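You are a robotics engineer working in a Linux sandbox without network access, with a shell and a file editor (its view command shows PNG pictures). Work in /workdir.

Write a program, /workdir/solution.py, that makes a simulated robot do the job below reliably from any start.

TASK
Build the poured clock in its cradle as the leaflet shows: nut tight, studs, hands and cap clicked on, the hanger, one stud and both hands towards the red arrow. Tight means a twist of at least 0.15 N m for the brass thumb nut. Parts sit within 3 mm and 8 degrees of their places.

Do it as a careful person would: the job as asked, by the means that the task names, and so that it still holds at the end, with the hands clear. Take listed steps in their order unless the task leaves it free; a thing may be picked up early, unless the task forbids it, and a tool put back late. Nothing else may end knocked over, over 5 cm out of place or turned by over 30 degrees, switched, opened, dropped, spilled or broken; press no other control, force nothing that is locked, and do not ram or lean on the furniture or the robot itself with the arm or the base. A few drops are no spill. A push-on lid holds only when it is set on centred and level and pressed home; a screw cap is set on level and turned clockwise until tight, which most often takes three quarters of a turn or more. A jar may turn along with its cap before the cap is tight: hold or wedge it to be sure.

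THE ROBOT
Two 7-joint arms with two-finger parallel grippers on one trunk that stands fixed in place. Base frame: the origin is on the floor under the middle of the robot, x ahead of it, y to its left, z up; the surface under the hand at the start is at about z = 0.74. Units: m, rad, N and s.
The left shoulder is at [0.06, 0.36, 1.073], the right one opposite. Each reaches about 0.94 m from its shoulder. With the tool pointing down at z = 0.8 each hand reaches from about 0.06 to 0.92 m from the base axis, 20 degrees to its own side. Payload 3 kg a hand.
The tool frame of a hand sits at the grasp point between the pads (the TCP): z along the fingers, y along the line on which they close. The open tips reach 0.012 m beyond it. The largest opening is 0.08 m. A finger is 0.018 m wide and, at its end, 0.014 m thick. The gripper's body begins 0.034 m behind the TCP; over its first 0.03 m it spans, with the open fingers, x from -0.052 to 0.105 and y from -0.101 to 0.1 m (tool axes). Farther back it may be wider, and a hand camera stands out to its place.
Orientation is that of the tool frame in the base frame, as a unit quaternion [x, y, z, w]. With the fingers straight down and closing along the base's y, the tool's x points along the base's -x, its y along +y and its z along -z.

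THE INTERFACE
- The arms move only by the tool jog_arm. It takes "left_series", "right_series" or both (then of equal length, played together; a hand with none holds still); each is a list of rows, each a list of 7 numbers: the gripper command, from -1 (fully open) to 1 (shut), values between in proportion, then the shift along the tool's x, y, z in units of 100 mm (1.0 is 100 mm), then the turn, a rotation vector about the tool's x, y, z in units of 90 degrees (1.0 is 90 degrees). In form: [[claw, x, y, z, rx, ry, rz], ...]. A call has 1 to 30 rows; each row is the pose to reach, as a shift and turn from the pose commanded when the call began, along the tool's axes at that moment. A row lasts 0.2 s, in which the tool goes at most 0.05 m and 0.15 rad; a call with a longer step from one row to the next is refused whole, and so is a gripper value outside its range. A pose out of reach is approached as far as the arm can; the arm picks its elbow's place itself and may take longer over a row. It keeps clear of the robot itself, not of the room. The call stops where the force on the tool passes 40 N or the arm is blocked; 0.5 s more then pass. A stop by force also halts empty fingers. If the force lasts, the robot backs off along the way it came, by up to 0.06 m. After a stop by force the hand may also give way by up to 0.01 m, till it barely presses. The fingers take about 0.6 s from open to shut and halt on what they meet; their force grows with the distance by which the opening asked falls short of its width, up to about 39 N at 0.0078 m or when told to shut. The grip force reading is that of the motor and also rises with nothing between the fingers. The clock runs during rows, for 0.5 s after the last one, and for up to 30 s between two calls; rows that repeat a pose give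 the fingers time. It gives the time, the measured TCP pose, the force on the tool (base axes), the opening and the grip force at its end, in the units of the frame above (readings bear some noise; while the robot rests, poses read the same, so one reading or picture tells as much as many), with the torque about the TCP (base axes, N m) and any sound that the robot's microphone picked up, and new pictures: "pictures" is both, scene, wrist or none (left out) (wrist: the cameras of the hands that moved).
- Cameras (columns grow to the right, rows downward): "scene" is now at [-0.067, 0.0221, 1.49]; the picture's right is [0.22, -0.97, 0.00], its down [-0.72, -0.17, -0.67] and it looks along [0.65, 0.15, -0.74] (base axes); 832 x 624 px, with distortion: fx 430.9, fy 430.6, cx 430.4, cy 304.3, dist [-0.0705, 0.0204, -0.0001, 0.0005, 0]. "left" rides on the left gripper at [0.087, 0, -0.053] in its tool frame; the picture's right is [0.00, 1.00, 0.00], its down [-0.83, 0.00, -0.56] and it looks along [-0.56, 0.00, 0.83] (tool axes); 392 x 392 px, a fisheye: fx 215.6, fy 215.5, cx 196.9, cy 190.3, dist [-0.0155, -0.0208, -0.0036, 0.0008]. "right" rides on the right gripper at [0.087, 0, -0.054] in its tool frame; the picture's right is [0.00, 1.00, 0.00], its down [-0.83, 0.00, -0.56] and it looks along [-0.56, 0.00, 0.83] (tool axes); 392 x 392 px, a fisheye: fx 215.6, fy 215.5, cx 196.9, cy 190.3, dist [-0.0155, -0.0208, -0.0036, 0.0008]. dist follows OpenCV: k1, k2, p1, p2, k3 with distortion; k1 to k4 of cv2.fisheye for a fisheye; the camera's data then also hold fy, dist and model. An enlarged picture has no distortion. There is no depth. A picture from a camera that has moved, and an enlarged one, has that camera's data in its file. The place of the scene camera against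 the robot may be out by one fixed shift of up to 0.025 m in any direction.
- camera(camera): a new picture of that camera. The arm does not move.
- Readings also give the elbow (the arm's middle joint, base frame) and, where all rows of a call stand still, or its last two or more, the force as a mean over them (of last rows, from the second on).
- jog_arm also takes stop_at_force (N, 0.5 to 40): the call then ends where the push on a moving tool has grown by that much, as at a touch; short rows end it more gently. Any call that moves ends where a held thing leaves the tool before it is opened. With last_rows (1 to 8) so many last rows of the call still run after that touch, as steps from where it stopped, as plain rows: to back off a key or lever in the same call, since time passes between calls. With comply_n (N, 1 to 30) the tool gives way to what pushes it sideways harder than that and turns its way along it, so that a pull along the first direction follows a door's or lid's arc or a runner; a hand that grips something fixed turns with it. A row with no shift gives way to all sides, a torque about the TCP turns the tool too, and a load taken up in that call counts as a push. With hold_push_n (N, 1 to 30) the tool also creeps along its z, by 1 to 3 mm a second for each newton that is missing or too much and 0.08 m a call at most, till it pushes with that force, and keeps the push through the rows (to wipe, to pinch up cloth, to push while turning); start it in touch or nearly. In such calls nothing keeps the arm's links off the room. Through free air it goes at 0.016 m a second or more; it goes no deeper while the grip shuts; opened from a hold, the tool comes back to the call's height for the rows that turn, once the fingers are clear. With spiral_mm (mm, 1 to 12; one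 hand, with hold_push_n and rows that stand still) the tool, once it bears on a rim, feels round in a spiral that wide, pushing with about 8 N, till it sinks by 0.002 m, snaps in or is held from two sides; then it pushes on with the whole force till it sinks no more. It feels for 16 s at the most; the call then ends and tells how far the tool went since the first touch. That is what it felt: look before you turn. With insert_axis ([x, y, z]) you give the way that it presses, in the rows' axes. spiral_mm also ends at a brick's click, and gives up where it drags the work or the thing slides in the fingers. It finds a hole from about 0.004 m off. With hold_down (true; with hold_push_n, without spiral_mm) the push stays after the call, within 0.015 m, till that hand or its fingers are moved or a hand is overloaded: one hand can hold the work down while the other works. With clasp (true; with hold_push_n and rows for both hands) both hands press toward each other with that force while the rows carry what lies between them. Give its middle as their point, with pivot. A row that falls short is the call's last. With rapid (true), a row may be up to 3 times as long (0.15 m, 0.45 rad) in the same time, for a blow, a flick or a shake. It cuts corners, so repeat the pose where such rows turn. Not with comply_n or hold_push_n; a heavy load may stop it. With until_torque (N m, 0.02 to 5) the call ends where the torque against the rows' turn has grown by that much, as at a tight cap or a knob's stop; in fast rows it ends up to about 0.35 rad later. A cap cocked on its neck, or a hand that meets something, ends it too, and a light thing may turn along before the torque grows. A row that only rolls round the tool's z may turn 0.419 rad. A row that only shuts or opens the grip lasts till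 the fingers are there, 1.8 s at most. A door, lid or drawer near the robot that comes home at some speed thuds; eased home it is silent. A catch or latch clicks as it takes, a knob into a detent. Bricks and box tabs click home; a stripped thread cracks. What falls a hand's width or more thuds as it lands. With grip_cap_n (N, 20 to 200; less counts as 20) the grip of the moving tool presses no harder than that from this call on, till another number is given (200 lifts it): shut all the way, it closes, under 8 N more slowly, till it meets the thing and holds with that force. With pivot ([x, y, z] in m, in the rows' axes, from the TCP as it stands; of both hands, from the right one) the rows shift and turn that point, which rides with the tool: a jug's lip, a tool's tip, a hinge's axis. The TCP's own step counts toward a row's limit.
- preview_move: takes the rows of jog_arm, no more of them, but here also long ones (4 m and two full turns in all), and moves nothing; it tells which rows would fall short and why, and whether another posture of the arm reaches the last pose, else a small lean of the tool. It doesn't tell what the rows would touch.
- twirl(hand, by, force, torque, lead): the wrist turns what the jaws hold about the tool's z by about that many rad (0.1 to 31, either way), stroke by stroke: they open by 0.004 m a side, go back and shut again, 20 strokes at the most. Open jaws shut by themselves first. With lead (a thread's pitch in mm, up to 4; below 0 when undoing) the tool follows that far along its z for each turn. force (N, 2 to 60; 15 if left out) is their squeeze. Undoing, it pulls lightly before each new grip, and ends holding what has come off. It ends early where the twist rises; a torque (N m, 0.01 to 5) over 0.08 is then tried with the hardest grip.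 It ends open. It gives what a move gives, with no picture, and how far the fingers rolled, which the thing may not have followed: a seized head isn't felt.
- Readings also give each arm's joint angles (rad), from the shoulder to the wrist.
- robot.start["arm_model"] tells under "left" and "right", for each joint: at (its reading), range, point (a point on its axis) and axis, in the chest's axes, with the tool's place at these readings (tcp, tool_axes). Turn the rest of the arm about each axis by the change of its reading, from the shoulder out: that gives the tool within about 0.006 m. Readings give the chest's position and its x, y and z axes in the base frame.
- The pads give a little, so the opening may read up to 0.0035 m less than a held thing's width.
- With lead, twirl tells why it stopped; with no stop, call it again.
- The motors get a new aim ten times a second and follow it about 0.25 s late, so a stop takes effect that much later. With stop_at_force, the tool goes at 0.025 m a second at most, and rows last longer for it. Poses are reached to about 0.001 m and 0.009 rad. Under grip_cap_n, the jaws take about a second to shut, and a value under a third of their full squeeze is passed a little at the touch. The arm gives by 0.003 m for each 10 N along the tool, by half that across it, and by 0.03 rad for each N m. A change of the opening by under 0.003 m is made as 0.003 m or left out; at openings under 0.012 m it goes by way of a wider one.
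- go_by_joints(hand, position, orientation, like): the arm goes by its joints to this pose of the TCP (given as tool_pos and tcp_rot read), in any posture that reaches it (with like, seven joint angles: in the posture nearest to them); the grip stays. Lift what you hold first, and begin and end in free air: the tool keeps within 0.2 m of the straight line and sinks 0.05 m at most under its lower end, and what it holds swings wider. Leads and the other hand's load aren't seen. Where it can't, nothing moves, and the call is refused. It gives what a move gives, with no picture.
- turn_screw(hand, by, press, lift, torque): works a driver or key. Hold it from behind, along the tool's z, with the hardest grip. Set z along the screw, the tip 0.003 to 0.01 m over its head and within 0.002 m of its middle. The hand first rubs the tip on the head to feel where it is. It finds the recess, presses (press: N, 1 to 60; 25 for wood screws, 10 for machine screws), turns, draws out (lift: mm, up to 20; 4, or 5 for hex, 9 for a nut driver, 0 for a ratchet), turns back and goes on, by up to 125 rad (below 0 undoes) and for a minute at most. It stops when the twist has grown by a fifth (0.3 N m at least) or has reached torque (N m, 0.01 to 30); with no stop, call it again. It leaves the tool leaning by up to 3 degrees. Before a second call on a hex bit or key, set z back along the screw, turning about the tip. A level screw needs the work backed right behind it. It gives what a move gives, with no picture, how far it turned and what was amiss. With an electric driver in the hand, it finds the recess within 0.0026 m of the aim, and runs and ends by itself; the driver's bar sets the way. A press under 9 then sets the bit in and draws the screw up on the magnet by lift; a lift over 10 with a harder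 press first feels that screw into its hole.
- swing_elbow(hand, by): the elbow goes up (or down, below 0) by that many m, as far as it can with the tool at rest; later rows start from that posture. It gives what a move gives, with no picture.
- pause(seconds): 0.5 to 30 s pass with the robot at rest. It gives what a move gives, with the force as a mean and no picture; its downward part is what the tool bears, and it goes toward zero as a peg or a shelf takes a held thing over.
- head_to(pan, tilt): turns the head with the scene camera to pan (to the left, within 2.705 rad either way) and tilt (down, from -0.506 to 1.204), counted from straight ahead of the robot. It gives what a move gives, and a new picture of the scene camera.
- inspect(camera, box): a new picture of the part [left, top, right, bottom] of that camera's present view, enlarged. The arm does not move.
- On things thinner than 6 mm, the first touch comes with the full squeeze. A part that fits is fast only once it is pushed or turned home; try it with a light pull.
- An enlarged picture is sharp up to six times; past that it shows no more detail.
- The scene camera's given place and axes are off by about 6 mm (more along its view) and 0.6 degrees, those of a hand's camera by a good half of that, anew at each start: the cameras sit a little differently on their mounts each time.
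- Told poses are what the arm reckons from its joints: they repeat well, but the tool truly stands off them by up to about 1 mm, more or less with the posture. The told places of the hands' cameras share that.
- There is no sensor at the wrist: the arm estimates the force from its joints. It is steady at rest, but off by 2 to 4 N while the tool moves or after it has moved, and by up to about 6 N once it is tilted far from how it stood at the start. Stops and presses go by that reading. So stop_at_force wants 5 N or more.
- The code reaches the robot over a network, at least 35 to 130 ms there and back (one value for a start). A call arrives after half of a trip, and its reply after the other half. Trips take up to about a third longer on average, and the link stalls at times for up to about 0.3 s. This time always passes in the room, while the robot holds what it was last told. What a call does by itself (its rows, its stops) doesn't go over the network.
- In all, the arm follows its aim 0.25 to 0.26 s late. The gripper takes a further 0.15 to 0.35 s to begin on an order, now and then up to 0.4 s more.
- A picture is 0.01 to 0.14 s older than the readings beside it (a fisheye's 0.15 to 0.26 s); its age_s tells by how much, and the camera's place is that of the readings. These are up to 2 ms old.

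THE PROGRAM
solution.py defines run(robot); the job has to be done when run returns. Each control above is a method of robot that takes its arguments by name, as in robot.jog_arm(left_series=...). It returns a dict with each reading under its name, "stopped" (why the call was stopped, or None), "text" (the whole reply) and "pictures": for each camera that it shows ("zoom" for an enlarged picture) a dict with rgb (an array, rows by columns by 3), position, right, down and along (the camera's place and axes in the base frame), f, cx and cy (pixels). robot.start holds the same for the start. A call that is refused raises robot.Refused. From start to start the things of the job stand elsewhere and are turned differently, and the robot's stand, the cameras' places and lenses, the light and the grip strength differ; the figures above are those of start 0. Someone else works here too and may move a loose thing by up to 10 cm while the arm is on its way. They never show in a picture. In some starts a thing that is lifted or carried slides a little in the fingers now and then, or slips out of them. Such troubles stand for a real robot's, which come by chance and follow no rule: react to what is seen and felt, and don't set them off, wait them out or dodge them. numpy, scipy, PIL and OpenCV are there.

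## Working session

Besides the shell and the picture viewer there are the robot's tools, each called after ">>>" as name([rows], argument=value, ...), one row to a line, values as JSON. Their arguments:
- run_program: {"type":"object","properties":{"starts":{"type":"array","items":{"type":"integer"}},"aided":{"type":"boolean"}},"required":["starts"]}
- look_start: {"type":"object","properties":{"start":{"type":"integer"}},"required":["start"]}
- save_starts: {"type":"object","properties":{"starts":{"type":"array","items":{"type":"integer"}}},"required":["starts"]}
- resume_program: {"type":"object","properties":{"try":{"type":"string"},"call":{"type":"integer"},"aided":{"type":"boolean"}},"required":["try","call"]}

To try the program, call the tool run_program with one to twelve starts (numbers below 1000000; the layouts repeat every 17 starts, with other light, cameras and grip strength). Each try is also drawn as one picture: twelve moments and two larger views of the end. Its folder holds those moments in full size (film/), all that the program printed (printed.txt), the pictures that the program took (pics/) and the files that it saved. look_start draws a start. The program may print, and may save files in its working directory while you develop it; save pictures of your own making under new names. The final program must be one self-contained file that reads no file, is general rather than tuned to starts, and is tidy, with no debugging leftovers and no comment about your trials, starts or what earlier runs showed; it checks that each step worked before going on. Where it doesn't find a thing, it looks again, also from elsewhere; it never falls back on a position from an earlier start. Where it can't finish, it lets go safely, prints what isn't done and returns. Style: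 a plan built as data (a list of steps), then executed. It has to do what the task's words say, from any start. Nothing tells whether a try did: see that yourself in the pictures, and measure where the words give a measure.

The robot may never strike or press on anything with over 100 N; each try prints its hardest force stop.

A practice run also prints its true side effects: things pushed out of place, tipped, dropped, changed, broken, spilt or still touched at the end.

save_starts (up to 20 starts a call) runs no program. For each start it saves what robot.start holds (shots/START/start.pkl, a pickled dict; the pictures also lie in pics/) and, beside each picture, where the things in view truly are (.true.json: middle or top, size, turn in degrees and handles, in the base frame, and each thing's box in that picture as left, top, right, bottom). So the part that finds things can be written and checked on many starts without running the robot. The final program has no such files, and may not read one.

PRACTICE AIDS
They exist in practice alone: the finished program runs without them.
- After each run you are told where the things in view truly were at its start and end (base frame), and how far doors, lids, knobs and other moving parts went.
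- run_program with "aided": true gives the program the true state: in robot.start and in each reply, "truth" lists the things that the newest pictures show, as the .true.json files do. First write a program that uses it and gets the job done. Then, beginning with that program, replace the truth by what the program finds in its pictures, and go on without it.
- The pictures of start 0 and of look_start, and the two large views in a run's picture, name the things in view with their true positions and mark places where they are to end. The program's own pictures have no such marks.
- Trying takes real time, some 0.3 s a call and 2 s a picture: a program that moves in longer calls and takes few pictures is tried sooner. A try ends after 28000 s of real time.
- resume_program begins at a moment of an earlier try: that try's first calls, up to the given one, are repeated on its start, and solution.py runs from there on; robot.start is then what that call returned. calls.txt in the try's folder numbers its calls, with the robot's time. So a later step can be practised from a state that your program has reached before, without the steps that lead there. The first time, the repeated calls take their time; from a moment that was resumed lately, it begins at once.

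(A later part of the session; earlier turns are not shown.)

```bash
cd /workdir; sed -n 1,430p src/g_job.py
```

```text
# ---------------------------------------------------------------- the job

POST_TOP, FACE_TOP, PIN_TIP = 46 * MM, 52 * MM, 77 * MM
ALL_LEANS = np.arange(-180, 180, 5) * DEG
RIM_HEADINGS = (np.array(sorted(range(-50, 51, 5), key=abs)) - 70) * DEG  # of the left fingers at the face's rim
LAYINGS = [(18, 25, 25), (21, 27, 13)]  # the face's slope, its height (mm), and how far askew of the posts it may be
CREEP = 0.6 * DEG  # the face turns about this far clockwise while the nut is tightened and the studs are pressed
ATTEMPTS = 10

Step = namedtuple("Step", "text action seats")


class Seat:
    """A part's place in the clock, from sizes in mm above the table.

    Until it is fastened the part rests proud of it. It comes down by the lead from where it first meets the shaft
    or the hole, and stays higher by the miss if it is not in line. The camera aims by the landmark.
    """

    def __init__(self, kind, height, proud, lead, miss, landmark, radius=0.0, hour=0):
        self.kind, self.part = kind, PARTS[kind]
        self.pose = flat((0, 0, 0), -hour * 30 * DEG) @ Pose([radius * MM, 0, height * MM])
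        self.proud, self.lead, self.miss = MM * np.array([proud, lead, miss])
        self.landmark = placed(landmark, Pose(-height * MM * UP))


def near_misses(twists=(0,)):
    """Small shifts and turns with which to feel for a hole, the likeliest first."""
    grid = sorted(product(range(-4, 5), range(-2, 3), twists), key=lambda miss: norm(np.multiply(miss, (1, 1.4, 1.3))))
    return [flat((1.1 * MM * x, 1.1 * MM * y, 0), 0.7 * DEG * twist) for x, y, twist in grid[:31 * len(twists)]]


def nearly(part, rests):
    """Poses from which a part that is let go drops into one of these."""
    return [pose @ Pose(part.middle, turn(y=tip * DEG) @ turn(z=half)) @ Pose(-part.middle) + 2 * MM * UP
            for pose, tip, half in product(rests, (0, 15, -15), (0, np.pi))]


def rim_grasp(arm, contact, heading, slope, opening):
    """A tool whose fingers point along the heading and down the slope, the lower pad's rear edge at the contact."""
    side = np.sign(arm.shoulder[1])
    rot = turn(z=heading + side * 90 * DEG) @ turn(x=side * (slope - 90 * DEG)) @ DOWN
    return Pose(contact + rot @ [0, -side * opening / 2, 6 * MM], rot)


def lever_path(arm, underside, heading):
    """Tool poses and openings that slide under the rim of the face, lever it up, and then lift it pinched."""
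    ahead, pivot = level(heading), underside + 55 * MM * level(heading)

    def at(lift, slope, opening):
        return rim_grasp(arm, pivot + 0.13 * (np.sin(lift) * UP - np.cos(lift) * ahead), heading, slope, opening)

    under = [(at(0, 39 * DEG, WIDEST) + (-3 * MM * UP - back * ahead), WIDEST) for back in np.linspace(0.04, 0, 11)]
    lever = [(at(8 * DEG * share, (39 + 2 * share) * DEG, opening), opening)
             for share, opening in np.linspace((0, WIDEST), (1, 0.021), 13)]
    pinched = [(at(lift, slope, (6 * MM + 18 * MM * np.sin(slope - lift)) / np.cos(slope - lift)), 0.0)
               for lift, slope in np.linspace((8, 41), (23, 23), 13)[1:] * DEG]
    return under, lever, pinched


def pinch(arm):
    """How the face sits in a tool that has levered it up."""
    return Pose([0, 0, 69 * MM], turn(x=np.sign(arm.shoulder[1]) * 90 * DEG)) @ Pose(-PARTS["face"].middle)


def laying_path(arm, start, underside):
    """Tool poses and openings that let the face down from the pinch onto its support, and draw back."""
    heading, first_slope = bearing(start.rot[:, 2]), np.arcsin(-start.rot[2, 2])
    first = start([0, np.sign(arm.shoulder[1]) * 3 * MM, -6 * MM])
    last = np.r_[first[:2], underside - 4 * MM] - 4 * MM * level(heading)
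    path = []
    for share in np.linspace(0, 1, 21)[1:]:
        opening, slope = min(WIDEST, 0.008 + 0.094 * share), first_slope + 20 * DEG * max(0, share - 0.4) / 0.6
        tool = rim_grasp(arm, first + (last - first) * share, heading, slope, opening)
        path.append((tool + max(0, start(BODY)[:, 2].min() - tool(BODY)[:, 2].min()) * UP, opening))
    return path + [(path[-1][0] + -back * level(heading), WIDEST) for back in np.linspace(0, 0.04, 9)[1:]]


class Observer:
    """What is known of the bench and the clock, and the ways of finding it out."""

    def __init__(self, robot):
        self.rig = Rig(robot)
        self.arms = self.rig.arms
        self.head = self.clock = self.stand = None  # the stand is where the face was taken from
        self.perches = {}  # where each clock hand was first measured
        self.terrain = Terrain(np.full(BENCH.shape[:2], TABLE + PIN_TIP))
        self.skew = 0.0  # the turn of the face against the arrow
        self.fitted, self.tried = [], []  # the seats that are done, and where parts were sought in vain
        self.attempt = 0

    def get_ready(self):
        for arm in self.arms:
            arm.park(self.terrain, WIDEST)
            arm.calibrate()
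        self.head = Head(self.rig)
        self.survey_bench()

    def park(self, keep=None):
        for arm in self.arms:
            if arm is not keep and not arm.is_parked:
                arm.park(self.terrain)

    def has(self, kind):
        return any(seat.kind == kind for seat in self.fitted)

    def target(self, seat):
        return self.clock @ flat((0, 0, 0), self.skew if seat.kind == "stud" else 0) @ seat.pose

    # ------------------------------------------------------------ from afar

    def survey_bench(self):
        """Looks over the bench with the arms out of the way, and measures the cradle anew if it has moved."""
        for _ in range(4):
            self.park()
            self.head.refresh()
            self.map_bench()
            kind = "face" if self.has("face") else "cradle"
            seen = self.head.survey.things[kind][:1]
            if self.clock and seen and self.is_where_it_was(kind, seen[0]):
                return
            self.measure_clock(kind, seen)
        raise Trouble("the cradle does not stay in one place")

    def is_where_it_was(self, kind, seen):
        middle, known = PARTS[kind].middle, self.clock + (POST_TOP * UP if kind == "face" else 0)
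        turned = kind == "cradle" and abs(wrap(seen.yaw - known.yaw)) > 5 * DEG
        return off_ray(self.head.camera.at, seen(middle), known(middle)) < 5 * MM and not turned

    def measure_clock(self, kind, seen):
        """Measures the cradle, which is found by the face once that covers it."""
        rough = (seen or self.search_bench(kind))[0]
        if kind == "cradle":
            self.clock = None
            found = self.measure(kind, rough, 20)
        else:
            shape, rough = BASE + placed(PARTS["face"].shape, Pose(POST_TOP * UP)), flat([*rough.at[:2], TABLE])
            views = self.examine(rough(drum(150, 18)), 20)
            found = likeliest(views, shape, [guess(pose, (10, 10, 2), (0.1, 0.1, 5)) for pose in spun(rough)])
            if found.support < 0.6:
                raise Trouble("the cradle is not to be made out")
        self.clock = flat(found.pose.at, found.pose.yaw)
        if seen:
            self.head.learn(kind, seen[0], self.clock + (POST_TOP * UP if kind == "face" else 0))

    def loose(self, survey, kind):
        """The things of a kind that a survey shows apart from the clock: strays on the face first, then the nearest."""
        if sum(seat.kind == kind for seat in self.fitted) == (len(STUD_HOLES) if kind == "stud" else 1):
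            return []
        things = survey.things[kind] + (survey.things["nut"] if kind == "stud" and self.has("nut") else [])
        taken = [self.clock(PARTS["cradle"].middle)] if self.clock and kind == "cap" else []
        if kind in ("stud", "nut"):
            taken = [self.target(seat)([0, 0, 30 * MM if seat.kind == "movement" else 4 * MM]) for seat in self.fitted]
        things = [pose for pose in things
                  if all(off_ray(survey.eye, pose(PARTS[kind].middle), point) > 16 * MM for point in taken)]
        return sorted(things, key=lambda pose: (pose.at[2] < TABLE + POST_TOP, norm(pose.at[:2])))

    def map_bench(self, without=None):
        """Makes the terrain from the survey and the clock, leaving out the thing that is about to be taken."""
        survey, solids = self.head.survey, []
        for kind, part in PARTS.items():
            things = self.loose(survey, kind)
            if kind == "cradle" and self.clock:
                things, solids = [self.clock], [self.clock(solid) for solid in NEST]
            if without and without[0] == kind:
                things = [pose for pose in things if off_ray(survey.eye, pose.at, without[1].at) > part.size + 4 * MM]
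            things += [self.target(seat) for seat in self.fitted if seat.kind == kind]
            solids += [pose(solid) for pose in things for _, solid in part.shape]
        solids += [self.stand(drum(52, 0))] if self.stand else []
        solids += [perch(solid) for perch in self.perches.values() for solid in PERCH if perch not in (without or ())]
        self.terrain = Terrain(survey.ground, solids)

    # ------------------------------------------------------------ from close by

    def stations(self, arm, point, height):
        """Two poses from which the hand's camera has a point in view, from other sides at each attempt."""
        azimuth = bearing(point - arm.shoulder)
        heading = azimuth + (0, 50, -50)[self.attempt % 3] * DEG
        poses = []
        for offset in np.array([(0.06, -0.03, height + 0.03), (0, 0.03, height)]):
            for back, rise in sorted(product(np.arange(0, 0.3, 0.01), (0, 0.02, 0.04, 0.07)), key=sum):
                place = flat(point, heading)(offset) + rise * UP + back * (0.15 * UP - level(azimuth))
                lean = np.clip(4 * (back - offset[0]), 0, 20 * DEG)
                pose = Pose(place, turn(*level(azimuth - 90 * DEG) * lean) @ attitude(heading))
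                if arm.stretch(pose) < FULL_STRETCH - 0.01 and arm.clear(pose, self.terrain):
                    break
            poses.append(pose)
        return poses

    def nearest_arm(self, point):
        return min((arm for arm in self.arms if not arm.load), key=lambda arm: norm(point - arm.shoulder))

    def examine(self, points, margin, arm=None):
        """Two views of these points by a hand's camera."""
        middle = (points.min(0) + points.max(0)) / 2
        arm = arm or self.nearest_arm(middle)
        self.park(keep=arm)
        views = []
        for pose in self.stations(arm, middle, 0.04 + 0.35 * np.ptp(points, axis=0).max()):
            arm.travel(pose, self.terrain, WIDEST)
            views.append(arm.look(points, margin))
        return views

    def measure(self, kind, rough, doubt, arm=None):
        views = self.examine(rough(points_of(PARTS[kind].shape)), 2.2 * doubt + 4, arm)
        found = identify(kind, views, rough, doubt)
        if found.support < 0.6:
            raise Trouble(f"the {kind} is not where it was seen")
        return found

    def search_bench(self, kind):
        """Looks for a kind of thing with the hands' cameras, from places all over the bench."""
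        for distance, side in product((0.55, 0.72), (-0.2, 0.2, -0.45, 0.45)):
            spot = np.array([distance, side, TABLE])
            arm = self.nearest_arm(spot)
            self.park(keep=arm)
            above = Pose(spot + 0.2 * UP, attitude(bearing(spot - arm.shoulder)))
            arm.travel(arm.drawn_in(above), self.terrain, WIDEST)
            things = self.loose(Survey([arm.look(spot[None], 250)]), kind)
            if things:
                return things
        raise Trouble(f"no {kind} is to be found")

    def failures_at(self, pose):
        return sum(norm(pose.at - spot) < 15 * MM for spot in self.tried)

    def forget(self, pose):
        self.tried = [spot for spot in self.tried if norm(pose.at - spot) > 25 * MM]

    def find(self, kind):
        """Measures a loose thing of this kind and takes it off the terrain."""
        self.survey_bench()
        seen = self.loose(self.head.survey, kind)
        rough = min(seen or self.search_bench(kind), key=self.failures_at)
        doubt = 10 if self.failures_at(rough) else 7
        self.tried.append(rough.at)
        found = self.measure(kind, rough, doubt)
        if seen:
            self.head.learn(kind, rough, found.pose)
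        if kind.endswith("hand") and norm(found.pose.at - self.perches.get(kind, found.pose).at) < 6 * MM:
            self.perches[kind] = found.pose
        self.map_bench(without=(kind, found.pose))
        return found

    def sight(self, arm, hover, shape, estimate, opening=None):
        """Locates a thing under a tool pose, first with the hand turned aside, and ends in that pose.

        A camera tells best what is to its left and right, so the thing's height is left open in each view.
        For a view that fails, there is one from another side.
        """
        pivot, way = Pose(estimate.pose.at), (-1) ** self.attempt * DEG
        turned = [pivot @ flat(12 * MM * UP, yaw * way) @ pivot.inverse @ hover for yaw in (80, -80, 55, -55, 30, -30)]
        crowding = crowding_costs(self.terrain, turned, finger_points(0, opening or arm.reading("grip_width")))
        aside = (pose for pose, cost in zip(turned, crowding) if cost + arm.strain(pose) < 3 and arm.reaches(pose))
        from_above = hover.rot[2, 0] > np.sin(40 * DEG)
        stations = [*islice(aside, 0 if from_above else 1), hover]
        wanted = len(stations)
        for pose in chain(stations, islice(aside, 2)):
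            arm.travel(pose, self.terrain, opening)
            seen = self.spot(arm, shape, widened(estimate, (0.1, 0.1, 0.8)))
            estimate, wanted = seen or estimate, wanted - bool(seen)
            if not wanted:
                if pose is not hover:
                    arm.travel(hover, self.terrain, opening)
                return estimate.pose
        return None

    def spot(self, arm, shape, estimate):
        """Improves an estimate, and that of the held part, from where the hand is. None if the view does not tell."""
        held = placed(PARTS[arm.load].shape, arm.pose @ arm.hold) if arm.load else []
        view = arm.look(points_of(held + placed(shape, estimate.pose)), 8)
        if arm.load:
            self.check_load(arm)
            if view.is_dazzled(PARTS[arm.load].shape, arm.pose @ arm.hold) or not self.see_load(arm, view):
                return None
            view.blank([arm.pose(solid) for solid in arm.carried()])
        seen = observe(view, shape, estimate)
        return seen if seen.support > 0.45 and not view.is_dazzled(shape, estimate.pose) else None

    def check_load(self, arm):
        if not arm.grips(arm.load):
            raise Trouble(f"the {arm.load} is not properly between the fingers")

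    def see_load(self, arm, view):
        """Sees how the held part sits between the fingers, and tells whether that could be made out."""
        part = PARTS[arm.load]
        view.camera, camera = arm.lens, view.camera
        sight_line = arm.hold.inverse(arm.lens.at) - part.middle
        end_on = abs(sight_line[2]) > 0.9 * norm(sight_line)  # then the outline does not tell the tilt
        turns = np.array([0.3, 0.1 if end_on else 2.5, 2 if part.sides == 2 else 0.3])
        seen = observe(view, part.shape, guess(arm.hold, (0.1, 0.3, 1), turns))
        if seen.support < 0.6:
            slid = observe(view, part.shape, guess(arm.hold, (2, 0.3, 3), turns * [1, 3, 3]))
            seen = slid if slid.support > max(0.55, seen.support + 0.15) else seen
        view.camera, arm.hold = camera, seen.pose if seen.support > 0.35 else arm.hold
        return seen.support > 0.35

    # ------------------------------------------------------------ at the clock

    def check_cradle(self, arm):
        view = self.head.look(self.clock(points_of(BASE)))
        view.blank([arm.pose(solid) for solid in arm.carried() + [BODY]])
        seen = observe(view, BASE, guess(self.clock, (3, 3, 0.1), (0.1, 0.1, 1)))
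        if seen.support < 0.3 or norm(seen.pose.at - self.clock.at) > 5 * MM:
            raise Trouble("the cradle has moved")

    def read_skew(self, arm):
        """Measures the face on the cradle and how its stud holes stand to the arrow. Returns its pose."""
        face = self.clock + POST_TOP * UP
        views = self.examine(face(points_of(PARTS["face"].shape)), 8, arm)
        found = likeliest(views, PARTS["face"].shape, [guess(face, 2, 0.1)])
        if found.support < 0.6:
            raise Trouble("the face is not where it was")
        self.clock = flat(found.pose.at - POST_TOP * UP, self.clock.yaw)
        self.skew = wrap(hole_bearing(views, found.pose) - self.clock.yaw, 90 * DEG)
        return found.pose

    def locate_nut(self, arm=None):
        """Measures the nut on the shaft, by its top: its side mirrors the face."""
        shape = NUT_TOP + shaft_above(66)
        first = guess(self.clock + 2 * MM * UP, (2, 2, 2), 0.05)
        found = likeliest(self.examine(first.pose(points_of(shape)), 12, arm), shape, [first])
        if found.support < 0.5:
            raise Trouble("the nut is not on the shaft")
        return found._replace(pose=found.pose + FACE_TOP * UP)

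    def look_into(self, seat, arm=None):
        """Measures the part that is in a seat or close to it."""
        with suppress(Trouble):
            if seat.kind == "nut":
                return self.locate_nut(arm)
        return self.measure(seat.kind, self.target(seat) + seat.proud * UP, 7, arm)

    def is_seated(self, seat, pose, target):
        offset = target.inverse @ pose
        return (norm(offset.at[:2]) < 4.5 * MM and -4 * MM < offset.at[2] < seat.proud + 2 * MM
                and offset.tilt < 10 * DEG and (not seat.part.sides or abs(offset.yaw) < 5 * DEG))

    def glance(self, arm, seat, target):
        """Checks that a part is in its seat, from where the hand is if that will do, and returns its pose."""
        part = seat.part
        shape = [(None, solid) for _, solid in seat.landmark if solid[:, 2].max() > part.height + 2 * MM]
        turns = (3, 3, 5) if part.sides else (0.5, 0.5, 0.1)
        seen = self.spot(arm, part.shape + shape, guess(target + seat.proud / 2 * UP, (1.5, 1.5, 1), turns))
        if not seen or not self.is_seated(seat, seen.pose, target):
            station = arm.aim
            seen = self.look_into(seat, arm)
            if not self.is_seated(seat, seen.pose, target):
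                raise Trouble(f"the {seat.kind} is not in its place")
            arm.travel(station, self.terrain)
        return seen.pose


class Handler(Observer):
    """The ways of taking parts, of putting them into their seats, and of getting rid of them again."""

    def __init__(self, robot):
        super().__init__(robot)
        self.begun = None  # the seat whose part is on its way in
        self.jammed = False  # whether that part has to come out again
        self.setbacks = 0  # how often the held part has failed to go in

    # ------------------------------------------------------------ taking

    def free_spot(self):
        """A bare place on the table that both arms reach."""
        candidates = sorted(block(range(400, 520, 10), range(-200, 201, 20), [TABLE / MM]),
                            key=lambda spot: norm(spot[:2] - [0.46, 0]))
        for margin, spot in product((100, 60, 35), candidates):
            if self.terrain.clearance(spot[None], margin) > -MM:
                return spot
        raise Trouble("there is no free place on the table")

    def stopovers(self, part):
        """The poses in which a part may be put down on the way: upright ones, and ones on its side."""
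        spot = self.free_spot()
        upright = spun(Pose(spot - points_of(part.shape)[:, 2].min() * UP))
        lying = [pose @ Pose(rot=turn(y=90 * DEG) @ turn(z=half)) @ Pose(-part.middle)
                 for pose in spun(Pose(spot + part.width / 2 * UP)) for half in (0, np.pi)]
        return upright, lying

    def detours(self, part, start, goals):
        """Sets of poses on the table that take a part nearer to the goals, the most useful first."""
        upright, lying = self.stopovers(part)
        if start.tilt < 60 * DEG:
            yield upright
        if not part.rolls:
            yield nearly(part, upright)
            return
        onward = plan_route(self.arms, self.terrain, part, lying, goals, ALL_LEANS)
        if onward:
            yield nearly(part, [onward.pick @ onward.hold])
        yield [pose @ Pose(rot=start.rot) @ Pose(-part.middle) for pose in spun(Pose(upright[0](part.middle)))]

    def rests(self, seat):
        return alike(seat.part, self.target(seat) + seat.proud * UP)

    def grounded(self, part, pose):
        """The pose set right against the terrain, if it is only a little off: clear of walls and on the ground."""
        points = points_of(part.shape)
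        body = pose(points[points[:, 2] >= 0])
        shifts = block(range(-6, 7), range(-6, 7), [0])
        gaps = self.terrain.clearance(body + shifts[:, None], 0)
        shift, gap = min(zip(shifts, gaps), key=lambda choice: norm(choice[0]) - 2 * min(0, choice[1]))
        return pose + (shift - (gap if gap < 2 * MM else 0) * UP) if gap > -3 * MM else pose

    def take(self, seats, found):
        """Takes a part so that it can go into one of the seats, by way of the table if need be. Returns the arm."""
        kind, part = seats[0].kind, seats[0].part
        for _ in range(4):
            found = found or self.find(kind)
            start = self.grounded(part, found.pose)

            def first_route(choices, leans=ALL_LEANS):
                starts = alike(part, start)
                routes = (plan_route(self.arms, self.terrain, part, starts, goals, leans) for goals in choices)
                return next(filter(None, routes), None)

            if kind == "nut" and self.jammed:  # on edge, the side that faces the robot is next taken for its top
                on_edge = [pose for pose in self.stopovers(part)[1] if pose.rot[0, 2] > 0.8]
                direct, route = None, first_route([nearly(part, on_edge)])
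            else:
                direct = first_route(map(self.rests, seats), [0.0] if kind == "nut" else ALL_LEANS)
                route = direct or first_route(self.detours(part, start, sum(map(self.rests, seats), [])))
            if kind != "movement" and (not route or self.failures_at(start) > 2):
                self.shift_clear(kind, found, start)
            elif not route:
                raise Trouble(f"there is no way to take the {kind}")
```

```bash
cd /workdir; sed -n 430,850p src/g_job.py
```

```text
                raise Trouble(f"there is no way to take the {kind}")
            else:
                self.pick(kind, found, start, route)
                if direct:
                    return route.arm
                self.put_down(route.arm, route.place @ route.hold)
            found = None
        raise Trouble(f"the {kind} does not come within reach of its place")

    def shift_clear(self, kind, found, start):
        """Pinches an awkwardly lying part wherever the fingers fit, and lays it down where there is room."""
        body = start(points_of(PARTS[kind].shape))
        arm, tool, opening = plan_pinch(self.arms, self.terrain, body, max(0, self.failures_at(start) - 1))
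        self.close_on(arm, kind, found, start, tool + -0.7 * MM * UP, opening)
        if arm.reading("grip_width") < 0.4 * MM:
            raise Trouble(f"the fingers have missed the {kind}")
        arm.load, arm.hold = kind, tool.inverse @ start
        self.forget(start)
        arm.rise(0.03)
        self.set_aside(arm)

    def close_on(self, arm, kind, found, start, tool, opening):
        """Shuts the fingers on a part in a tool pose that is set right from close by. Returns that pose."""
        self.park(keep=arm)
        seen = self.sight(arm, tool + 0.025 * UP, PARTS[kind].shape, widened(found, 1.5), min(WIDEST, opening + GAP))
        if not seen:
            raise Trouble(f"the {kind} has moved")
        tool += seen.at - start.at
        arm.grip(opening)
        if arm.lower(tool) > 2 * MM:
            raise Trouble(f"something is in the way at the {kind}")
        arm.grip(0, touching=True)
        return tool

    def pick(self, kind, found, start, route):
        """Lifts a part with the grasp of a route."""
        arm = route.arm
        tool = self.close_on(arm, kind, found, start, route.pick, PARTS[kind].width + GAP)
        if not arm.grips(kind):
            raise Trouble(f"the fingers do not close on the {kind}")
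        place = arm.pose.inverse(tool(route.hold.at))
        arm.load, arm.hold = kind, Pose(place * [1, 0, 1], route.hold.rot)
        self.setbacks, self.jammed, self.begun = 0, False, None
        self.forget(start)
        arm.rise(0.03)
        self.check_load(arm)

    # ------------------------------------------------------------ placing

    def let_go(self, arm):
        arm.move(arm.aim, min(WIDEST, arm.reading("grip_width") + GAP), rest=3, touching=True)
        arm.load, across = None, arm.aim.rot[:, 1]
        along_pads = UP - across[2] * across
        arm.rise(0.03, along_pads / norm(along_pads))

    def put_down(self, arm, goal):
        arm.travel(goal @ arm.hold.inverse + 0.015 * UP, self.terrain)
        self.check_load(arm)
        if not self.see_load(arm, arm.look(arm.pose(np.vstack(arm.carried())), 8)):
            raise Trouble(f"the {arm.load} has shifted in the fingers")
        arm.lower(goal @ arm.hold.inverse)
        self.let_go(arm)

    def insert(self, arm, seats):
        """Puts the held part into the first of the seats that it gets to. Returns its final pose there.

        A doubtful depth is taken for good only after the part has gone no deeper all round.
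        """
        fingers = finger_points(seats[0].part.width, seats[0].part.width + GAP)
        for seat in seats:
            tools = [rest @ arm.hold.inverse + 2 * MM * UP for rest in self.rests(seat)]
            _, tool = best_pose([arm], self.terrain, tools, fingers)
            if tool:
                break
        else:
            raise Trouble(f"the {arm.load} cannot be put in as it is held")
        self.begun = seat
        frame, goal = self.target(seat), tool @ arm.hold + -2 * MM * UP
        hover = tool + ((seat.lead + 4 * MM) * UP - 22 * MM * tool.rot[:, 2] * [1, 1, 0])
        mark = self.sight(arm, hover, seat.landmark, guess(frame, (2.5, 2.5, 0.5), (0.1, 0.1, 1.5)))
        if not mark:
            raise Trouble(f"the {seat.kind} and its place are not seen where they were")
        mark = flat([*mark.at[:2], frame.at[2]], mark.yaw if seat.kind == "movement" else frame.yaw)
        tool = mark @ frame.inverse @ goal @ arm.hold.inverse
        misses = near_misses((0, 1, -1) if seat.kind == "movement" else (0,))
        for miss, too_high in [*product(misses[:9], [seat.miss / 6]), *product(misses, [seat.miss / 2])]:
            aimed = Pose(tool.at + turn(z=bearing(tool.rot[:, 1]) - 90 * DEG) @ miss.at, miss.rot @ tool.rot)
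            arm.move(aimed + (seat.lead + 2 * MM) * UP, step=4 * MM, stop_at_force=8)
            height = arm.lower(aimed + -1.5 * MM * UP, slow=seat.lead + 3.5 * MM) - 1.5 * MM
            if height < too_high:
                return mark
            if height > seat.lead + 3.5 * MM:
                raise Trouble(f"something is in the way at the place of the {seat.kind}")
            arm.rise(4 * MM)
            self.check_load(arm)
        raise Trouble(f"the {seat.kind} does not go into its place")

    def seat_part(self, *seats):
        """Sees to it that a part rests in a seat, the farthest one if it can. Returns the arm and the final pose."""
        seats = sorted(seats, key=lambda seat: -self.target(seat).at[0])
        arm, found = next((arm for arm in self.arms if arm.load), None), None
        if arm or self.begun:
            self.survey_bench()
        if self.begun and not arm:
            target = self.target(self.begun)
            with suppress(Trouble):
                found = self.look_into(self.begun)
            if self.rig.snapped or found and self.is_seated(self.begun, found.pose, target) and not self.jammed:
                place = found.pose.at if found else target.at
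                return self.nearest_arm(place), Pose([*place[:2], target.at[2]], target.rot)
            if found:
                self.map_bench(without=(self.begun.kind, found.pose))
        arm = arm or self.take(seats, found)
        return arm, self.insert(arm, seats)

    # ------------------------------------------------------------ carrying the face

    def is_passable(self, arm, path):
        tools = [tool for tool, _ in path[::3]]
        room = min(self.terrain.clearance(tool(BODY), 5) for tool in tools)
        return room > -2 * MM and all(map(arm.reaches, tools[::3]))

    def lift_face(self, arm, face):
        """Levers the face off its stand and pinches its rim."""
        for heading in np.sign(arm.shoulder[1]) * RIM_HEADINGS:
            under, lever, pinched = lever_path(arm, face.at, heading)
            if self.is_passable(arm, under + lever + pinched):
                break
        else:
            raise Trouble("there is no way to lift the face")
        self.stand = flat(face.at, heading)
        self.park(keep=arm)
        arm.travel(under[0][0], Terrain(self.terrain.heights, [face(points_of(PARTS["face"].shape))]), WIDEST)
        seen = observe(self.head.look(face(drum(110, 0))), PARTS["face"].shape, guess(face, (3, 3, 0.1), 0.1))
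        if seen.support < 0.4 or norm(seen.pose.at - face.at) > 4 * MM:
            raise Trouble("the face has moved")
        arm.follow(*zip(*under), stop_at_force=8)
        arm.follow(*zip(*lever), touching=True)
        arm.grip(0, touching=True)
        arm.follow(*zip(*pinched), touching=True)
        arm.load, arm.hold = "face", pinch(arm)
        arm.move(arm.aim + 0.05 * UP, step=0.01)
        self.check_load(arm)

    def release_over(self, arm, support):
        """Where to loosen the pinch over a support: the place of the face's middle, with the tool's orientation."""
        for (slope, height, askew), heading in product(LAYINGS, np.sign(arm.shoulder[1]) * RIM_HEADINGS):
            release = Pose(support.at + height * MM * UP, rim_grasp(arm, support.at, heading, slope * DEG, 0).rot)
            tool = release @ Pose(-pinch(arm)(PARTS["face"].middle))
            if (abs(wrap(heading - support.yaw, 90 * DEG)) < askew * DEG
                    and self.is_passable(arm, laying_path(arm, tool, support.at[2]))):
                return release
        raise Trouble("there is no way to lay the face down")

    def hold_face(self, arm, release):
        """Brings the face to this release pose, as the head camera sees it."""
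        part = PARTS["face"]
        arm.travel(release @ Pose(-arm.hold(part.middle)), self.terrain)
        for _ in range(2):
            self.check_load(arm)
            held, doubt = arm.pose @ arm.hold, np.kron(np.eye(2), arm.pose.rot)
            first = Estimate(held, doubt @ guess(None, (4, 0.3, 4), (2, 0.5, 2)).cov @ doubt.T, 0)
            seen = observe(self.head.look(held(drum(110, 0))), part.shape, first)
            if seen.support < 0.4:
                raise Trouble("the face has shifted in the fingers")
            arm.hold = arm.pose.inverse @ seen.pose
            arm.move(release @ Pose(-arm.hold(part.middle)), step=0.01)

    def lay_face(self, arm, release, support):
        """Lowers the face to the release pose, feeling for the shaft, and lets it down from there."""
        for miss in near_misses()[:15]:
            goal = release @ Pose(-arm.hold(PARTS["face"].middle)) + 2 * miss.at
            arm.move(goal + 17 * MM * UP, step=0.01)
            if arm.lower(goal, slow=17 * MM) < 3 * MM:
                break
            arm.rise(5 * MM)
        else:
            raise Trouble("the face does not go over the shaft")
        arm.load = None
        arm.follow(*zip(*laying_path(arm, goal, support.at[2])), touching=True)
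        arm.move(arm.aim + (0.08 * UP - 0.02 * level(bearing(goal.rot[:, 2]))), step=0.02)

    # ------------------------------------------------------------ getting out of trouble

    def set_aside(self, arm):
        """Puts down what a hand holds, in the rest that is easiest, or else askew so that it drops flat."""
        if arm.load == "face":
            release = self.release_over(arm, self.stand)
            with suppress(Trouble):
                self.hold_face(arm, release + 0.02 * UP)
            self.lay_face(arm, release, self.stand)
            return
        upright, lying = self.stopovers(PARTS[arm.load])
        tools = [goal @ arm.hold.inverse for goal in upright + lying * PARTS[arm.load].rolls]
        tools += [goal @ Pose(TIP * UP, DOWN @ turn(x=30 * DEG)) for goal in upright]
        tool = min(tools, key=lambda tool: posture_cost(arm, tool))
        arm.travel(tool + 0.05 * UP, self.terrain)
        arm.lower(tool + -MM * UP, slow=0.05)
        self.let_go(arm)

    def recover(self, for_good=False):
        """Takes the hands out of the way. A held part gets a second chance and is then put down."""
        for arm in self.arms:
            if arm.load and arm.reading("grip_width") > MM:
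                arm.rise(0.03)
                self.setbacks += 1
                if for_good or self.setbacks > 1 or arm.load == "face" or not arm.grips(arm.load):
                    self.set_aside(arm)
            elif arm.load or not arm.is_parked:
                self.let_go(arm)
        self.park()


class Job(Handler):
    """The actions that the plan is made of. Each checks its result and raises Trouble if that is wrong."""

    def carry_out(self, step):
        """Tells whether a step could be done, in several attempts if need be."""
        self.begun, self.jammed, self.rig.snapped = None, False, False
        for attempt in range(ATTEMPTS):
            self.attempt = attempt
            try:
                if attempt:
                    self.recover()
                step.action(self, *(seat for seat in step.seats if seat not in self.fitted))
            except TROUBLES as trouble:
                print(f"{step.text}: {trouble}")
            else:
                self.fitted += [self.begun] if self.begun else []
                return True
        return False

    def finish(self):
        """Leaves both hands empty and clear of the bench."""
        for _ in range(3):
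            with suppress(*TROUBLES):
                self.recover(for_good=True)
                return

    # ------------------------------------------------------------ movement and face

    def fit_movement(self, seat):
        """Sets the movement into the nest. Its shaft is the middle of the clock from then on."""
        arm, _ = self.seat_part(seat)
        if arm.load:
            self.let_go(arm)
        found = self.measure(seat.kind, self.target(seat), 3, arm)
        if not self.is_seated(seat, found.pose, self.target(seat)) or found.pose.tilt > 2.5 * DEG:
            raise Trouble("the movement is not down in the nest with its hanger to the arrow")
        self.clock = flat([*found.pose.at[:2], self.clock.at[2]], self.clock.yaw)

    def fit_face(self, seat):
        """Carries the face from its stand onto the posts, turned as it comes."""
        if not self.begun:
            face = self.find("face").pose
            arm, self.stand = self.nearest_arm(face.at), flat(face.at)
            self.map_bench(without=("face", face))
            release = self.release_over(arm, self.target(seat))
            self.lift_face(arm, self.stand)
            self.hold_face(arm, release + 0.02 * UP)
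            self.check_cradle(arm)
            self.lay_face(arm, release, self.target(seat))
            self.begun = seat
        self.map_bench()
        found = self.measure("face", self.target(seat), 3)
        if not self.is_seated(seat, found.pose, self.target(seat)) or found.pose.tilt > 2 * DEG:
            raise Trouble("the face does not lie flat round the shaft")

    def align_face(self, arm):
        """Turns the loose face with both fingertips until a stud hole is towards the arrow."""
        for tolerance in np.linspace(0.8, 2.3, 6) * DEG:
            face = self.read_skew(arm)
            if abs(self.skew - CREEP) < tolerance:
                return
            swing = -1.05 * (self.skew - CREEP)
            touch = Pose(face.at + (6 * MM + TIP) * UP, attitude(bearing(face.at - arm.shoulder) - swing / 2))
            arm.travel(touch + 0.025 * UP, self.terrain, 0.07)
            arm.lower(touch + -3 * MM * UP, slow=7 * MM)
            start = arm.pose + -1.5 * MM * UP
            arm.follow([start] + arm.line(start, Pose(start.at, turn(z=swing) @ start.rot), 8 * MM), touching=True)
            arm.rise(0.03)
        raise Trouble("the face does not turn")

    # ------------------------------------------------------------ the nut

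    def screw(self, arm, torques, way=1):
        """Gives the nut a turn, clockwise or back, for each of the torques. Returns what stopped it, if anything.

        A stop counts when the next turn, if there is one, ends at once too.
        """
        if arm.load:
            middle, arm.load = arm.pose(arm.hold.at), None
            arm.grip(PARTS["nut"].width + GAP, touching=True)
        else:
            middle = self.locate_nut(arm).pose.at
            tool = Pose(middle + (TIP + 0.025) * UP, attitude(bearing(middle - arm.shoulder)))
            arm.travel(tool, self.terrain, PARTS["nut"].width + GAP)
        stops = 0
        for torque in torques:
            place = Pose([*middle[:2], self.clock.at[2] + FACE_TOP + TIP + 3.3 * MM], attitude(arm.aim.yaw + np.pi))
            if arm.lower(place) > 2 * MM:
                raise Trouble("something is in the way at the nut")
            grip = {"force": 60, "torque": torque} if torque else {"force": 20 if way > 0 else 60}
            reply = self.rig.call("twirl", hand=arm.side, by=way * 6.3, lead=way * 0.75, **grip)
            arm.take_measured()
            arm.opening = arm.reading("grip_width")
            stops = stops + 1 if reply["stopped"] and (not stops or reply["fingers rolled"] < 1) else 0
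            if stops == 2:
                break
        self.let_go(arm)
        return reply["stopped"] if stops == min(2, len(torques)) else ""

    def fit_nut(self, seat):
        """Runs the nut most of the way down, sets the face straight, and tightens the nut."""
        arm, _ = self.seat_part(seat)
        if arm.load:
            self.screw(arm, [None] * 4)
        else:
            self.screw(arm, [None], way=-1)
        self.align_face(arm)
        if "twist" not in self.screw(arm, [0.25] * 7 + [0.2] * 3):
            self.jammed = "come off" in self.screw(arm, [None], way=-1)
            raise Trouble("the nut does not take the thread this way up" if self.jammed else "the nut is not tight")
        if self.locate_nut(arm).pose.at[2] > self.target(seat).at[2] + 2 * MM:
            raise Trouble("the nut is not down on the face")
        self.read_skew(arm)
        if abs(self.skew) > (2.7 + 0.5 * self.attempt) * DEG:
            raise Trouble("the face has turned away from the arrow")

    # ------------------------------------------------------------ studs, hands and cap

    def pressing_poses(self, seat, target):
        """Tool poses that put a fingertip on a part, and the opening for them.

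        The clock would tip under a push on a stud alone, so the other finger bears on the face beyond the shaft.
        """
        top = target.at + (seat.proud + seat.part.height) * UP
        if seat.kind != "stud":
            return [tips_on(*choice) for choice in product(spun(Pose(top)), TIP_LEANS)], 0.01 * (seat.kind != "cap")
        frame = flat(top, target.yaw) @ Pose(rot=turn(y=-3 * DEG))
        return [tips_on(frame @ Pose(rot=turn(z=side * 90 * DEG)), lean, -side * 47 * MM)
                for side, lean in product((1, -1), TIP_LEANS)], WIDEST

    def press(self, arm, touch, stride):
        """Pushes straight down, harder with each stride, until the part snaps or the arm's limit is reached.

        The wrist gives under the load. It is turned back each time, or the push would shift to the other finger.
        """
        rest_force = arm.force
        if arm.lower(touch + -3 * MM * UP, slow=7 * MM) > 6 * MM:
            raise Trouble("the part stands too high")
        push = arm.aim
        while not self.rig.snapped and push.at[2] > touch.at[2] - 0.045:
            shift = np.r_[0.12 * MM * (arm.force - rest_force)[:2], -stride]
            push = Pose(push.at + shift, touch.rot @ arm.pose.rot.T @ push.rot)
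            if arm.move(push, touching=True)["stopped"]:
                break
        arm.rise(0.03)

    def click_on(self, *seats):
        """Puts a part into one of the seats and presses it until it is heard to snap in."""
        arm, target = self.seat_part(*seats)
        if arm.load:
            self.let_go(arm)
        poses, opening = self.pressing_poses(self.begun, target)
        arm, touch = best_pose(self.arms, self.terrain, poses, finger_points(opening, opening) - [0, 0, 0.01])
        if not touch:
            raise Trouble(f"no finger gets onto the {self.begun.kind}")
        self.park(keep=arm)
        strides = [2.5 * MM, 6 * MM, 10 * MM]
        while True:
            arm.travel(touch + 0.03 * UP, self.terrain, max(opening, 0.03))
            seen = self.glance(arm, self.begun, target)
            if self.rig.snapped:
                return
            if not strides:
                self.jammed = True
                raise Trouble(f"the {self.begun.kind} does not click")
            arm.grip(opening)
            self.press(arm, touch + (seen.at - target.at) * [1, 1, 0], strides.pop(0))


def shaft_above(height):
    return [(cue, drum(radius, max(low, height), high)) for cue, radius, low, high
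            in (("brass", 3.95, 52, 60.7), (None, 2.6, 61, 67.5), ("brass", 1.4, 67.5, 76.8)) if high > height]


NUT_TOP = [("brass", drum(11.1, 61))]
YELLOW_ON = placed(PARTS["yellow hand"].shape, Pose(63.2 * MM * UP))
WHITE_ON = placed(PARTS["white hand"].shape, Pose(69 * MM * UP))
STUD_HOLES = [Seat("stud", 52, 1.3, 4.2, 4.2, [("hole", drum(2.5, 52))], HOLE_CIRCLE, hour) for hour in (12, 3, 6, 9)]

PLAN = [
    Step("look over the bench", Job.get_ready, []),
    Step("movement into the nest, hanger to the arrow", Job.fit_movement, [Seat("movement", 30, 0, 9, 6, POSTS)]),
    Step("face over the shaft", Job.fit_face, [Seat("face", 46, 0, 34, 0, [])]),
    Step("nut tight, a stud hole to the arrow", Job.fit_nut, [Seat("nut", 52, 5.2, 20, 4, shaft_above(52))]),
    *(Step(f"{nth} stud clicked in", Job.click_on, STUD_HOLES) for nth in ("first", "second", "third", "fourth")),
    Step("yellow hand clicked on, to the arrow", Job.click_on,
         [Seat("yellow hand", 63.2, 1.5, 12.5, 4, NUT_TOP + shaft_above(61))]),
    Step("white hand clicked on, to the arrow", Job.click_on,
         [Seat("white hand", 69, 1.5, 6.5, 6, NUT_TOP + YELLOW_ON + shaft_above(67.2))]),
    Step("cap clicked on", Job.click_on, [Seat("cap", 73, 1.5, 3.5, 2.6, WHITE_ON + shaft_above(73))]),
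]


def run(robot):
    """Carries out the plan, as far as that can be done."""
    job = Job(robot)
    for index, step in enumerate(PLAN):
        if not job.carry_out(step):
            print("Not done: " + "; ".join(step.text for step in PLAN[index:]))
            break
    else:
        print("The clock is built.")
    job.finish()
```

```bash
cd /workdir; cat dev/t43.py dev/t40.py; cat dev/hook.py | head -150
```

```text
from lib import *
from t40 import V
import warnings; warnings.simplefilter('ignore')
from multiprocessing import Pool
def one(f):
    v=V(f); rgb=v.im; w=rgb[...,0]/rgb[...,2]; tint=np.nanpercentile(w[::4,::4],25); g=abs(w/tint-1)<0.05
    old=hulls(opened(g,15),20000); new=hull(np.argwhere(old)); return f[14:],int((new&~old).sum())
fs=[f for d in sorted(glob.glob('/workdir/runs/0[456]*')) for f in sorted(glob.glob(d+'/obs/survey*.jpg'))[::2] if cv2.imread(f).shape[0]==740]
R=Pool(4).map(one,fs); print(len(R)); print([r for r in R if r[1]>1500])
from lib import *
class V:
    def __init__(s,f):
        s.im=cv2.imread(f)[::-1,::-1,::-1].astype(np.float32); s.im[s.im.sum(2)==0]=np.nan
        s.camera=Pose(pickle.load(open(f[:-3]+'pkl','rb'))[0])
    def sample(s,p): return s.im.copy()
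if __name__=='__main__':
  ims=[]
  for n in (286,304):
    v=V(f'/workdir/runs/064_start244/obs/survey{n:04d}.jpg'); rgb=v.im; w=rgb[...,0]/rgb[...,2]
    tint=np.nanpercentile(w[::4,::4],25); print(tint,[ (np.median(w[50:150,a:b]).round(3),np.median(rgb[50:150,a:b],axis=(0,1))) for a,b in ((400,600),(600,630),(660,700),(700,900))],np.median(w[500:700,50:150]))
    S=Survey([v]); g=abs(w/tint-1)<0.05
    ims.append(cv2.resize(np.dstack([g,S.bench,S.blue])[::-1,::-1].astype(np.uint8)*200,None,fx=0.5,fy=0.5))
  cv2.imwrite('/tmp/m.png',np.vstack(ims)[...,::-1])


# ---- dev only
import pickle, builtins, time, traceback, os, io, sys, copy
np.set_printoptions(precision=4, suppress=True, linewidth=250)
_log=open('log.txt','w'); os.makedirs('obs',exist_ok=True)
D=dict(calls=0,obs=0,quiet=0,truth={},t0=time.time(),views=[])
def log(*a): builtins.print(*a,file=_log,flush=True)
def print(*a): builtins.print(*a); log('>>>',*a)
def ps(p): return f"{(p.at*1000).round(1)} yaw {p.yaw/DEG:.1f} tilt {p.tilt/DEG:.1f}"
def ts(p): return f"{(p.at*1000).round(1)} hd {wrap(bearing(p.rot[:,1])-np.pi/2)/DEG:.0f} ln {np.arcsin(p.rot[2,0])/DEG:.0f} rl {np.arcsin(p.rot[2,1])/DEG:.0f}"
def who():
    f=sys._getframe(2); out=[]
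    while f:
        n=f.f_code.co_name
        if n not in ('follow','call','zoom','wrapped','run','carry_out','<module>','_','<lambda>','<listcomp>','<genexpr>','move') and f.f_code.co_filename==who.__code__.co_filename: out.append(n)
        f=f.f_back
    return '<'.join(out[:2])
def patch(obj,name):
    def deco(fn):
        old=obj[name] if isinstance(obj,dict) else getattr(obj,name)
        def wrapped(*a,**k): return fn(old,*a,**k)
        if isinstance(obj,dict): obj[name]=wrapped
        else: setattr(obj,name,wrapped)
    return deco
@patch(Rig,'call')
def _(old,self,control,**k):
    D['calls']+=1; r=old(self,control,**k); D['last']=r
    for t in r.get('truth') or []: D['truth'].setdefault(D['calls'],[]).append(t)
    if control not in('inspect','camera'):
        side=k.get('hand') or ('left' if 'left_series' in k else 'right'); arm=self.arms[side=='right']
        extra=(r['stopped'] or '')[:60]+' '+str(r.get('heard') or '')+(f" rolled {r.get('fingers rolled')} M{r[side+'_moment']}" if control=='twirl' else '')
        log(f"{D['calls']} {r['time']:.0f}s {who().replace('_<','')} {side[0]} {ts(arm.pose)} F{arm.force.round(0)} w{arm.reading('grip_width')*1000:.1f} {extra}"+(f" J{np.round(arm.reading('joint angles'),1)} e{arm.reading('elbow')[2]:.2f}" if 'travel' in who() or control=='go_by_joints' else ''))
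        for l in r['text'].split('\n'):
            if 'out of reach' in l or 'left the' in l or 'slid' in l or 'slip' in l: log('   !!',l)
    return r
def overlay(view,shape,pose,tag):
    im=cv2.resize(np.nan_to_num(view.rgb,nan=90).clip(0,255).astype(np.uint8),None,fx=1.5,fy=1.5,interpolation=cv2.INTER_CUBIC)
    for p in view.project(view.outline(shape,pose,6).points):
        if abs(p).max()<3000: cv2.circle(im,tuple(((p+0.5)*1.5-0.5).round().astype(int).tolist()),1,(0,255,0),-1)
    cv2.putText(im,tag,(3,20),0,0.7,(255,0,255),2); cv2.imwrite(f"obs/{D['obs']:03d}.jpg",im[...,::-1]); D['obs']+=1
def near_truth(pose):
    if not D['truth']: return ''
    T=D['truth'][max(D['truth'])]
    if max(D['truth'])<D['calls']: return ''
    T=sorted((t for t in T if 'board' not in t['name'] and 'leaf' not in t['name']),key=lambda t:norm(np.array(t['centre'])-pose.at))[:2]
    return ' || '+' '.join(f"{t['name'].split()[-2 if 'hand' in t['name'] else -1]}{(np.array(t['centre'])*1000).round().astype(int).tolist()}y{wrap((t['yaw']+90)*DEG)/DEG:.0f}t{t['tilt']}" for t in T)
def record(views,shape,first,e):
    if SAVE: pickle.dump(([dict(rgb=np.nan_to_num(v.rgb,nan=0).round().clip(0,255).astype(np.uint8),cam=(v.camera.at,v.camera.rot),f=v.focal,m=v.middle) for v in views],shape,[(g.pose.at,g.pose.rot,g.cov) for g in first]),open(f"obs/{D['obs']:03d}.pkl",'wb'))
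@patch(globals(),'observe')
def _(old,view,shape,est,**k):
    e=old(view,shape,est,**k)
    if not D['quiet']:
        log(f"   obs{D['obs']} {who().replace('_<','')} s{e.support:.2f} {ps(e.pose)} d{((e.pose.at-est.pose.at)*1000).round(1)}{near_truth(e.pose) if e.pose.at[2]>.5 else ''}"); record([view],shape,[est],e); overlay(view,shape,e.pose,f"{D['obs']} {e.support:.2f}")
    return e
@patch(globals(),'likeliest')
def _(old,views,shape,guesses):
    D['quiet']+=1
    try: e=old(views,shape,guesses)
    finally: D['quiet']-=1
    log(f"   obs{D['obs']} {who().replace('_<','')} s{e.support:.2f} {ps(e.pose)} d{((e.pose.at-guesses[0].pose.at)*1000).round(1)}{near_truth(e.pose)}"); record(views,shape,guesses,e)
    for v in views: overlay(v,shape,e.pose,f"{D['obs']} {e.support:.2f}")
    return e
@patch(View,'is_dazzled')
def _(old,*a):
    r=old(*a)
    if r: log('   dazzled')
    return r
@patch(globals(),'plan_route')
def _(old,arms,terrain,part,start,goals,leans):
    t=time.time(); r=old(arms,terrain,part,start,goals,leans)
    log(f"   route {time.time()-t:.1f}s",'none' if not r else f"{r.arm.side} cost {r.cost:.2f} mid {(r.hold(part.middle)*1000).round(1)} pick {ts(r.pick)} place {ts(r.place)}"); return r
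@patch(Head,'refresh')
def _(old,self):
    old(self); S=self.survey
    log('   survey',' '.join(f"{k[:3]}:{','.join(str((p.at[:2]*1000).round().astype(int).tolist()) for p in v)}" for k,v in S.things.items() if v).replace(', ',' '))
    im=np.nan_to_num(np.fmax.reduce([v.sample(BENCH) for v in self.views])).clip(0,255).astype(np.uint8)
    cv2.imwrite(f"obs/survey{D['calls']:04d}.jpg",im[::-1,::-1,::-1],[cv2.IMWRITE_JPEG_QUALITY,97,cv2.IMWRITE_JPEG_SAMPLING_FACTOR,cv2.IMWRITE_JPEG_SAMPLING_FACTOR_111111 if hasattr(cv2,'IMWRITE_JPEG_SAMPLING_FACTOR_111111') else cv2.IMWRITE_JPEG_SAMPLING_FACTOR_444])
    T={str(t['centre']):t for c in (D['calls']-1,D['calls']) for t in D['truth'].get(c,[])}
    pickle.dump((S.eye,list(T.values())),open(f"obs/survey{D['calls']:04d}.pkl",'wb'))
    if D.pop('dropped',0): log('   TRUE',' '.join(f"{t['name'].split()[-2 if 'hand' in t['name'] else -1]}{(np.array(t['centre'])*1000).round().astype(int).tolist()}y{wrap((t['yaw']+90)*DEG)/DEG:.0f}t{t['tilt']}" for t in T.values() if D['kind'] in t['name']))
@patch(Job,'read_skew')
def _(old,self,*a):
    r=old(self,*a); log(f"   skew {self.skew/DEG:.1f} (clock yaw {self.clock.yaw/DEG:.1f})"); return r
SEATS=[None]+[st.seats[0] for st in PLAN[1:4]]+STUD_HOLES+[st.seats[0] for st in PLAN[8:]]
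def dump(o,f):
    def enc(o):
        if isinstance(o,Seat): return ('@seat',SEATS.index(o))
        if isinstance(o,Pose): return ('@pose',o.at,o.rot)
        if isinstance(o,list): return [enc(x) for x in o]
        if isinstance(o,dict) and all(isinstance(x,Pose) for x in o.values()): return {k:enc(x) for k,x in o.items()}
        return o
    j=o; pickle.dump(dict(start=D['start'],calls=D['calls'],job={k:enc(v) for k,v in vars(j).items() if k not in('rig','arms','head','terrain')},heights=cv2.imencode('.png',((j.terrain.heights-TABLE)*10000).astype(np.uint16))[1],
        arms=[{k:enc(v) for k,v in vars(a).items() if k in('aim','doubt','samples','lens','opening','load','hold')} for a in j.arms],
        head=j.head and {k:enc(v) for k,v in vars(j.head).items() if k in('lessons','optics','told','camera')}),open(f,'wb'))
def restore(robot,f):
    s=pickle.load(open(f,'rb'))
    def dec(o):
        if isinstance(o,tuple) and o and isinstance(o[0],str): return SEATS[o[1]] if o[0]=='@seat' else Pose(o[1],o[2])
        if isinstance(o,dict) and 'rgb' not in o and 'cradle' not in o: return {k:dec(x) for k,x in o.items()}
        return [dec(x) for x in o] if isinstance(o,list) else o
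    class Fake: start=s['start']
    j=Job(Fake); j.rig.robot=robot; D['start']=s['start']; D['calls']=s['calls']
    j.rig.readings=robot.start if 'left_tool_pos' in robot.start else j.rig.call('pause',seconds=0.5)
    vars(j).update({k:dec(v) for k,v in s['job'].items()}); j.terrain=Terrain(cv2.imdecode(s['heights'],-1)[-740:]/10000+TABLE)
    for a,v in zip(j.arms,s['arms']): vars(a).update({k:dec(x) for k,x in v.items()})
    for a in j.arms:
        if norm(a.aim.at-a.pose.at)>0.004: a.take_measured(); a.opening=a.reading('grip_width')
    if s['head']: j.head=Head.__new__(Head); vars(j.head).update({k:dec(v) for k,v in s['head'].items()},rig=j.rig)
    return j
_Job=Job
@patch(Job,'carry_out')
def _(old,self,step):
    i=[s is step for s in PLAN].index(True)
    if i<FIRST or i>LAST: return True
    dump(self,f'state{i}.pkl'); log(f"=== step {i} at call {D['calls']} real {time.time()-D['t0']:.0f}s: {step.text}"); return old(self,step)
_run=run
def run(robot):
    global Job
    D['robot']=robot; D['start']=dict(robot.start)
    if RESUME: j=restore(robot,f'/workdir/runs/{RESUME}/state{FIRST}.pkl'); Job=lambda r:j
    try: _run(robot)
    except Exception: print(traceback.format_exc()[-1500:])
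    log(f"=== end at call {D['calls']} real {time.time()-D['t0']:.0f}s")
```

```bash
cd /workdir; dev/mk 10 10; tail -3 solution.py; df -h /workdir | tail -1; du -sh runs
```

```text
    except Exception: print(traceback.format_exc()[-1500:])
    log(f"=== end at call {D['calls']} real {time.time()-D['t0']:.0f}s")
LAST=10; ATTEMPTS=10; RESUME=''; FIRST=0; SAVE=1
/dev/vda        252G   20G   62G  25% /
19G	runs
```

```bash
cd /workdir/dev; sed -i 's/if cv2.imread(f).shape\[0\]==740\]/if os.path.exists(f[:-3]+"pkl") and cv2.imread(f).shape[0]==740]/; s/Pool(4)/Pool(2)/; 1a import os' t43.py; sed -i "s/runs\/0\[456\]\*/runs\/06*/" t43.py; time python3 t43.py; rm -rf __pycache__
```

```text
197
[('064_start244/obs/survey0304.jpg', 153920), ('064_start244/obs/survey0357.jpg', 164663), ('064_start244/obs/survey0407.jpg', 135621), ('064_start244/obs/survey0528.jpg', 171466), ('064_start244/obs/survey0547.jpg', 171774)]
real	0m14.283s
user	0m25.132s
sys	0m1.233s
```

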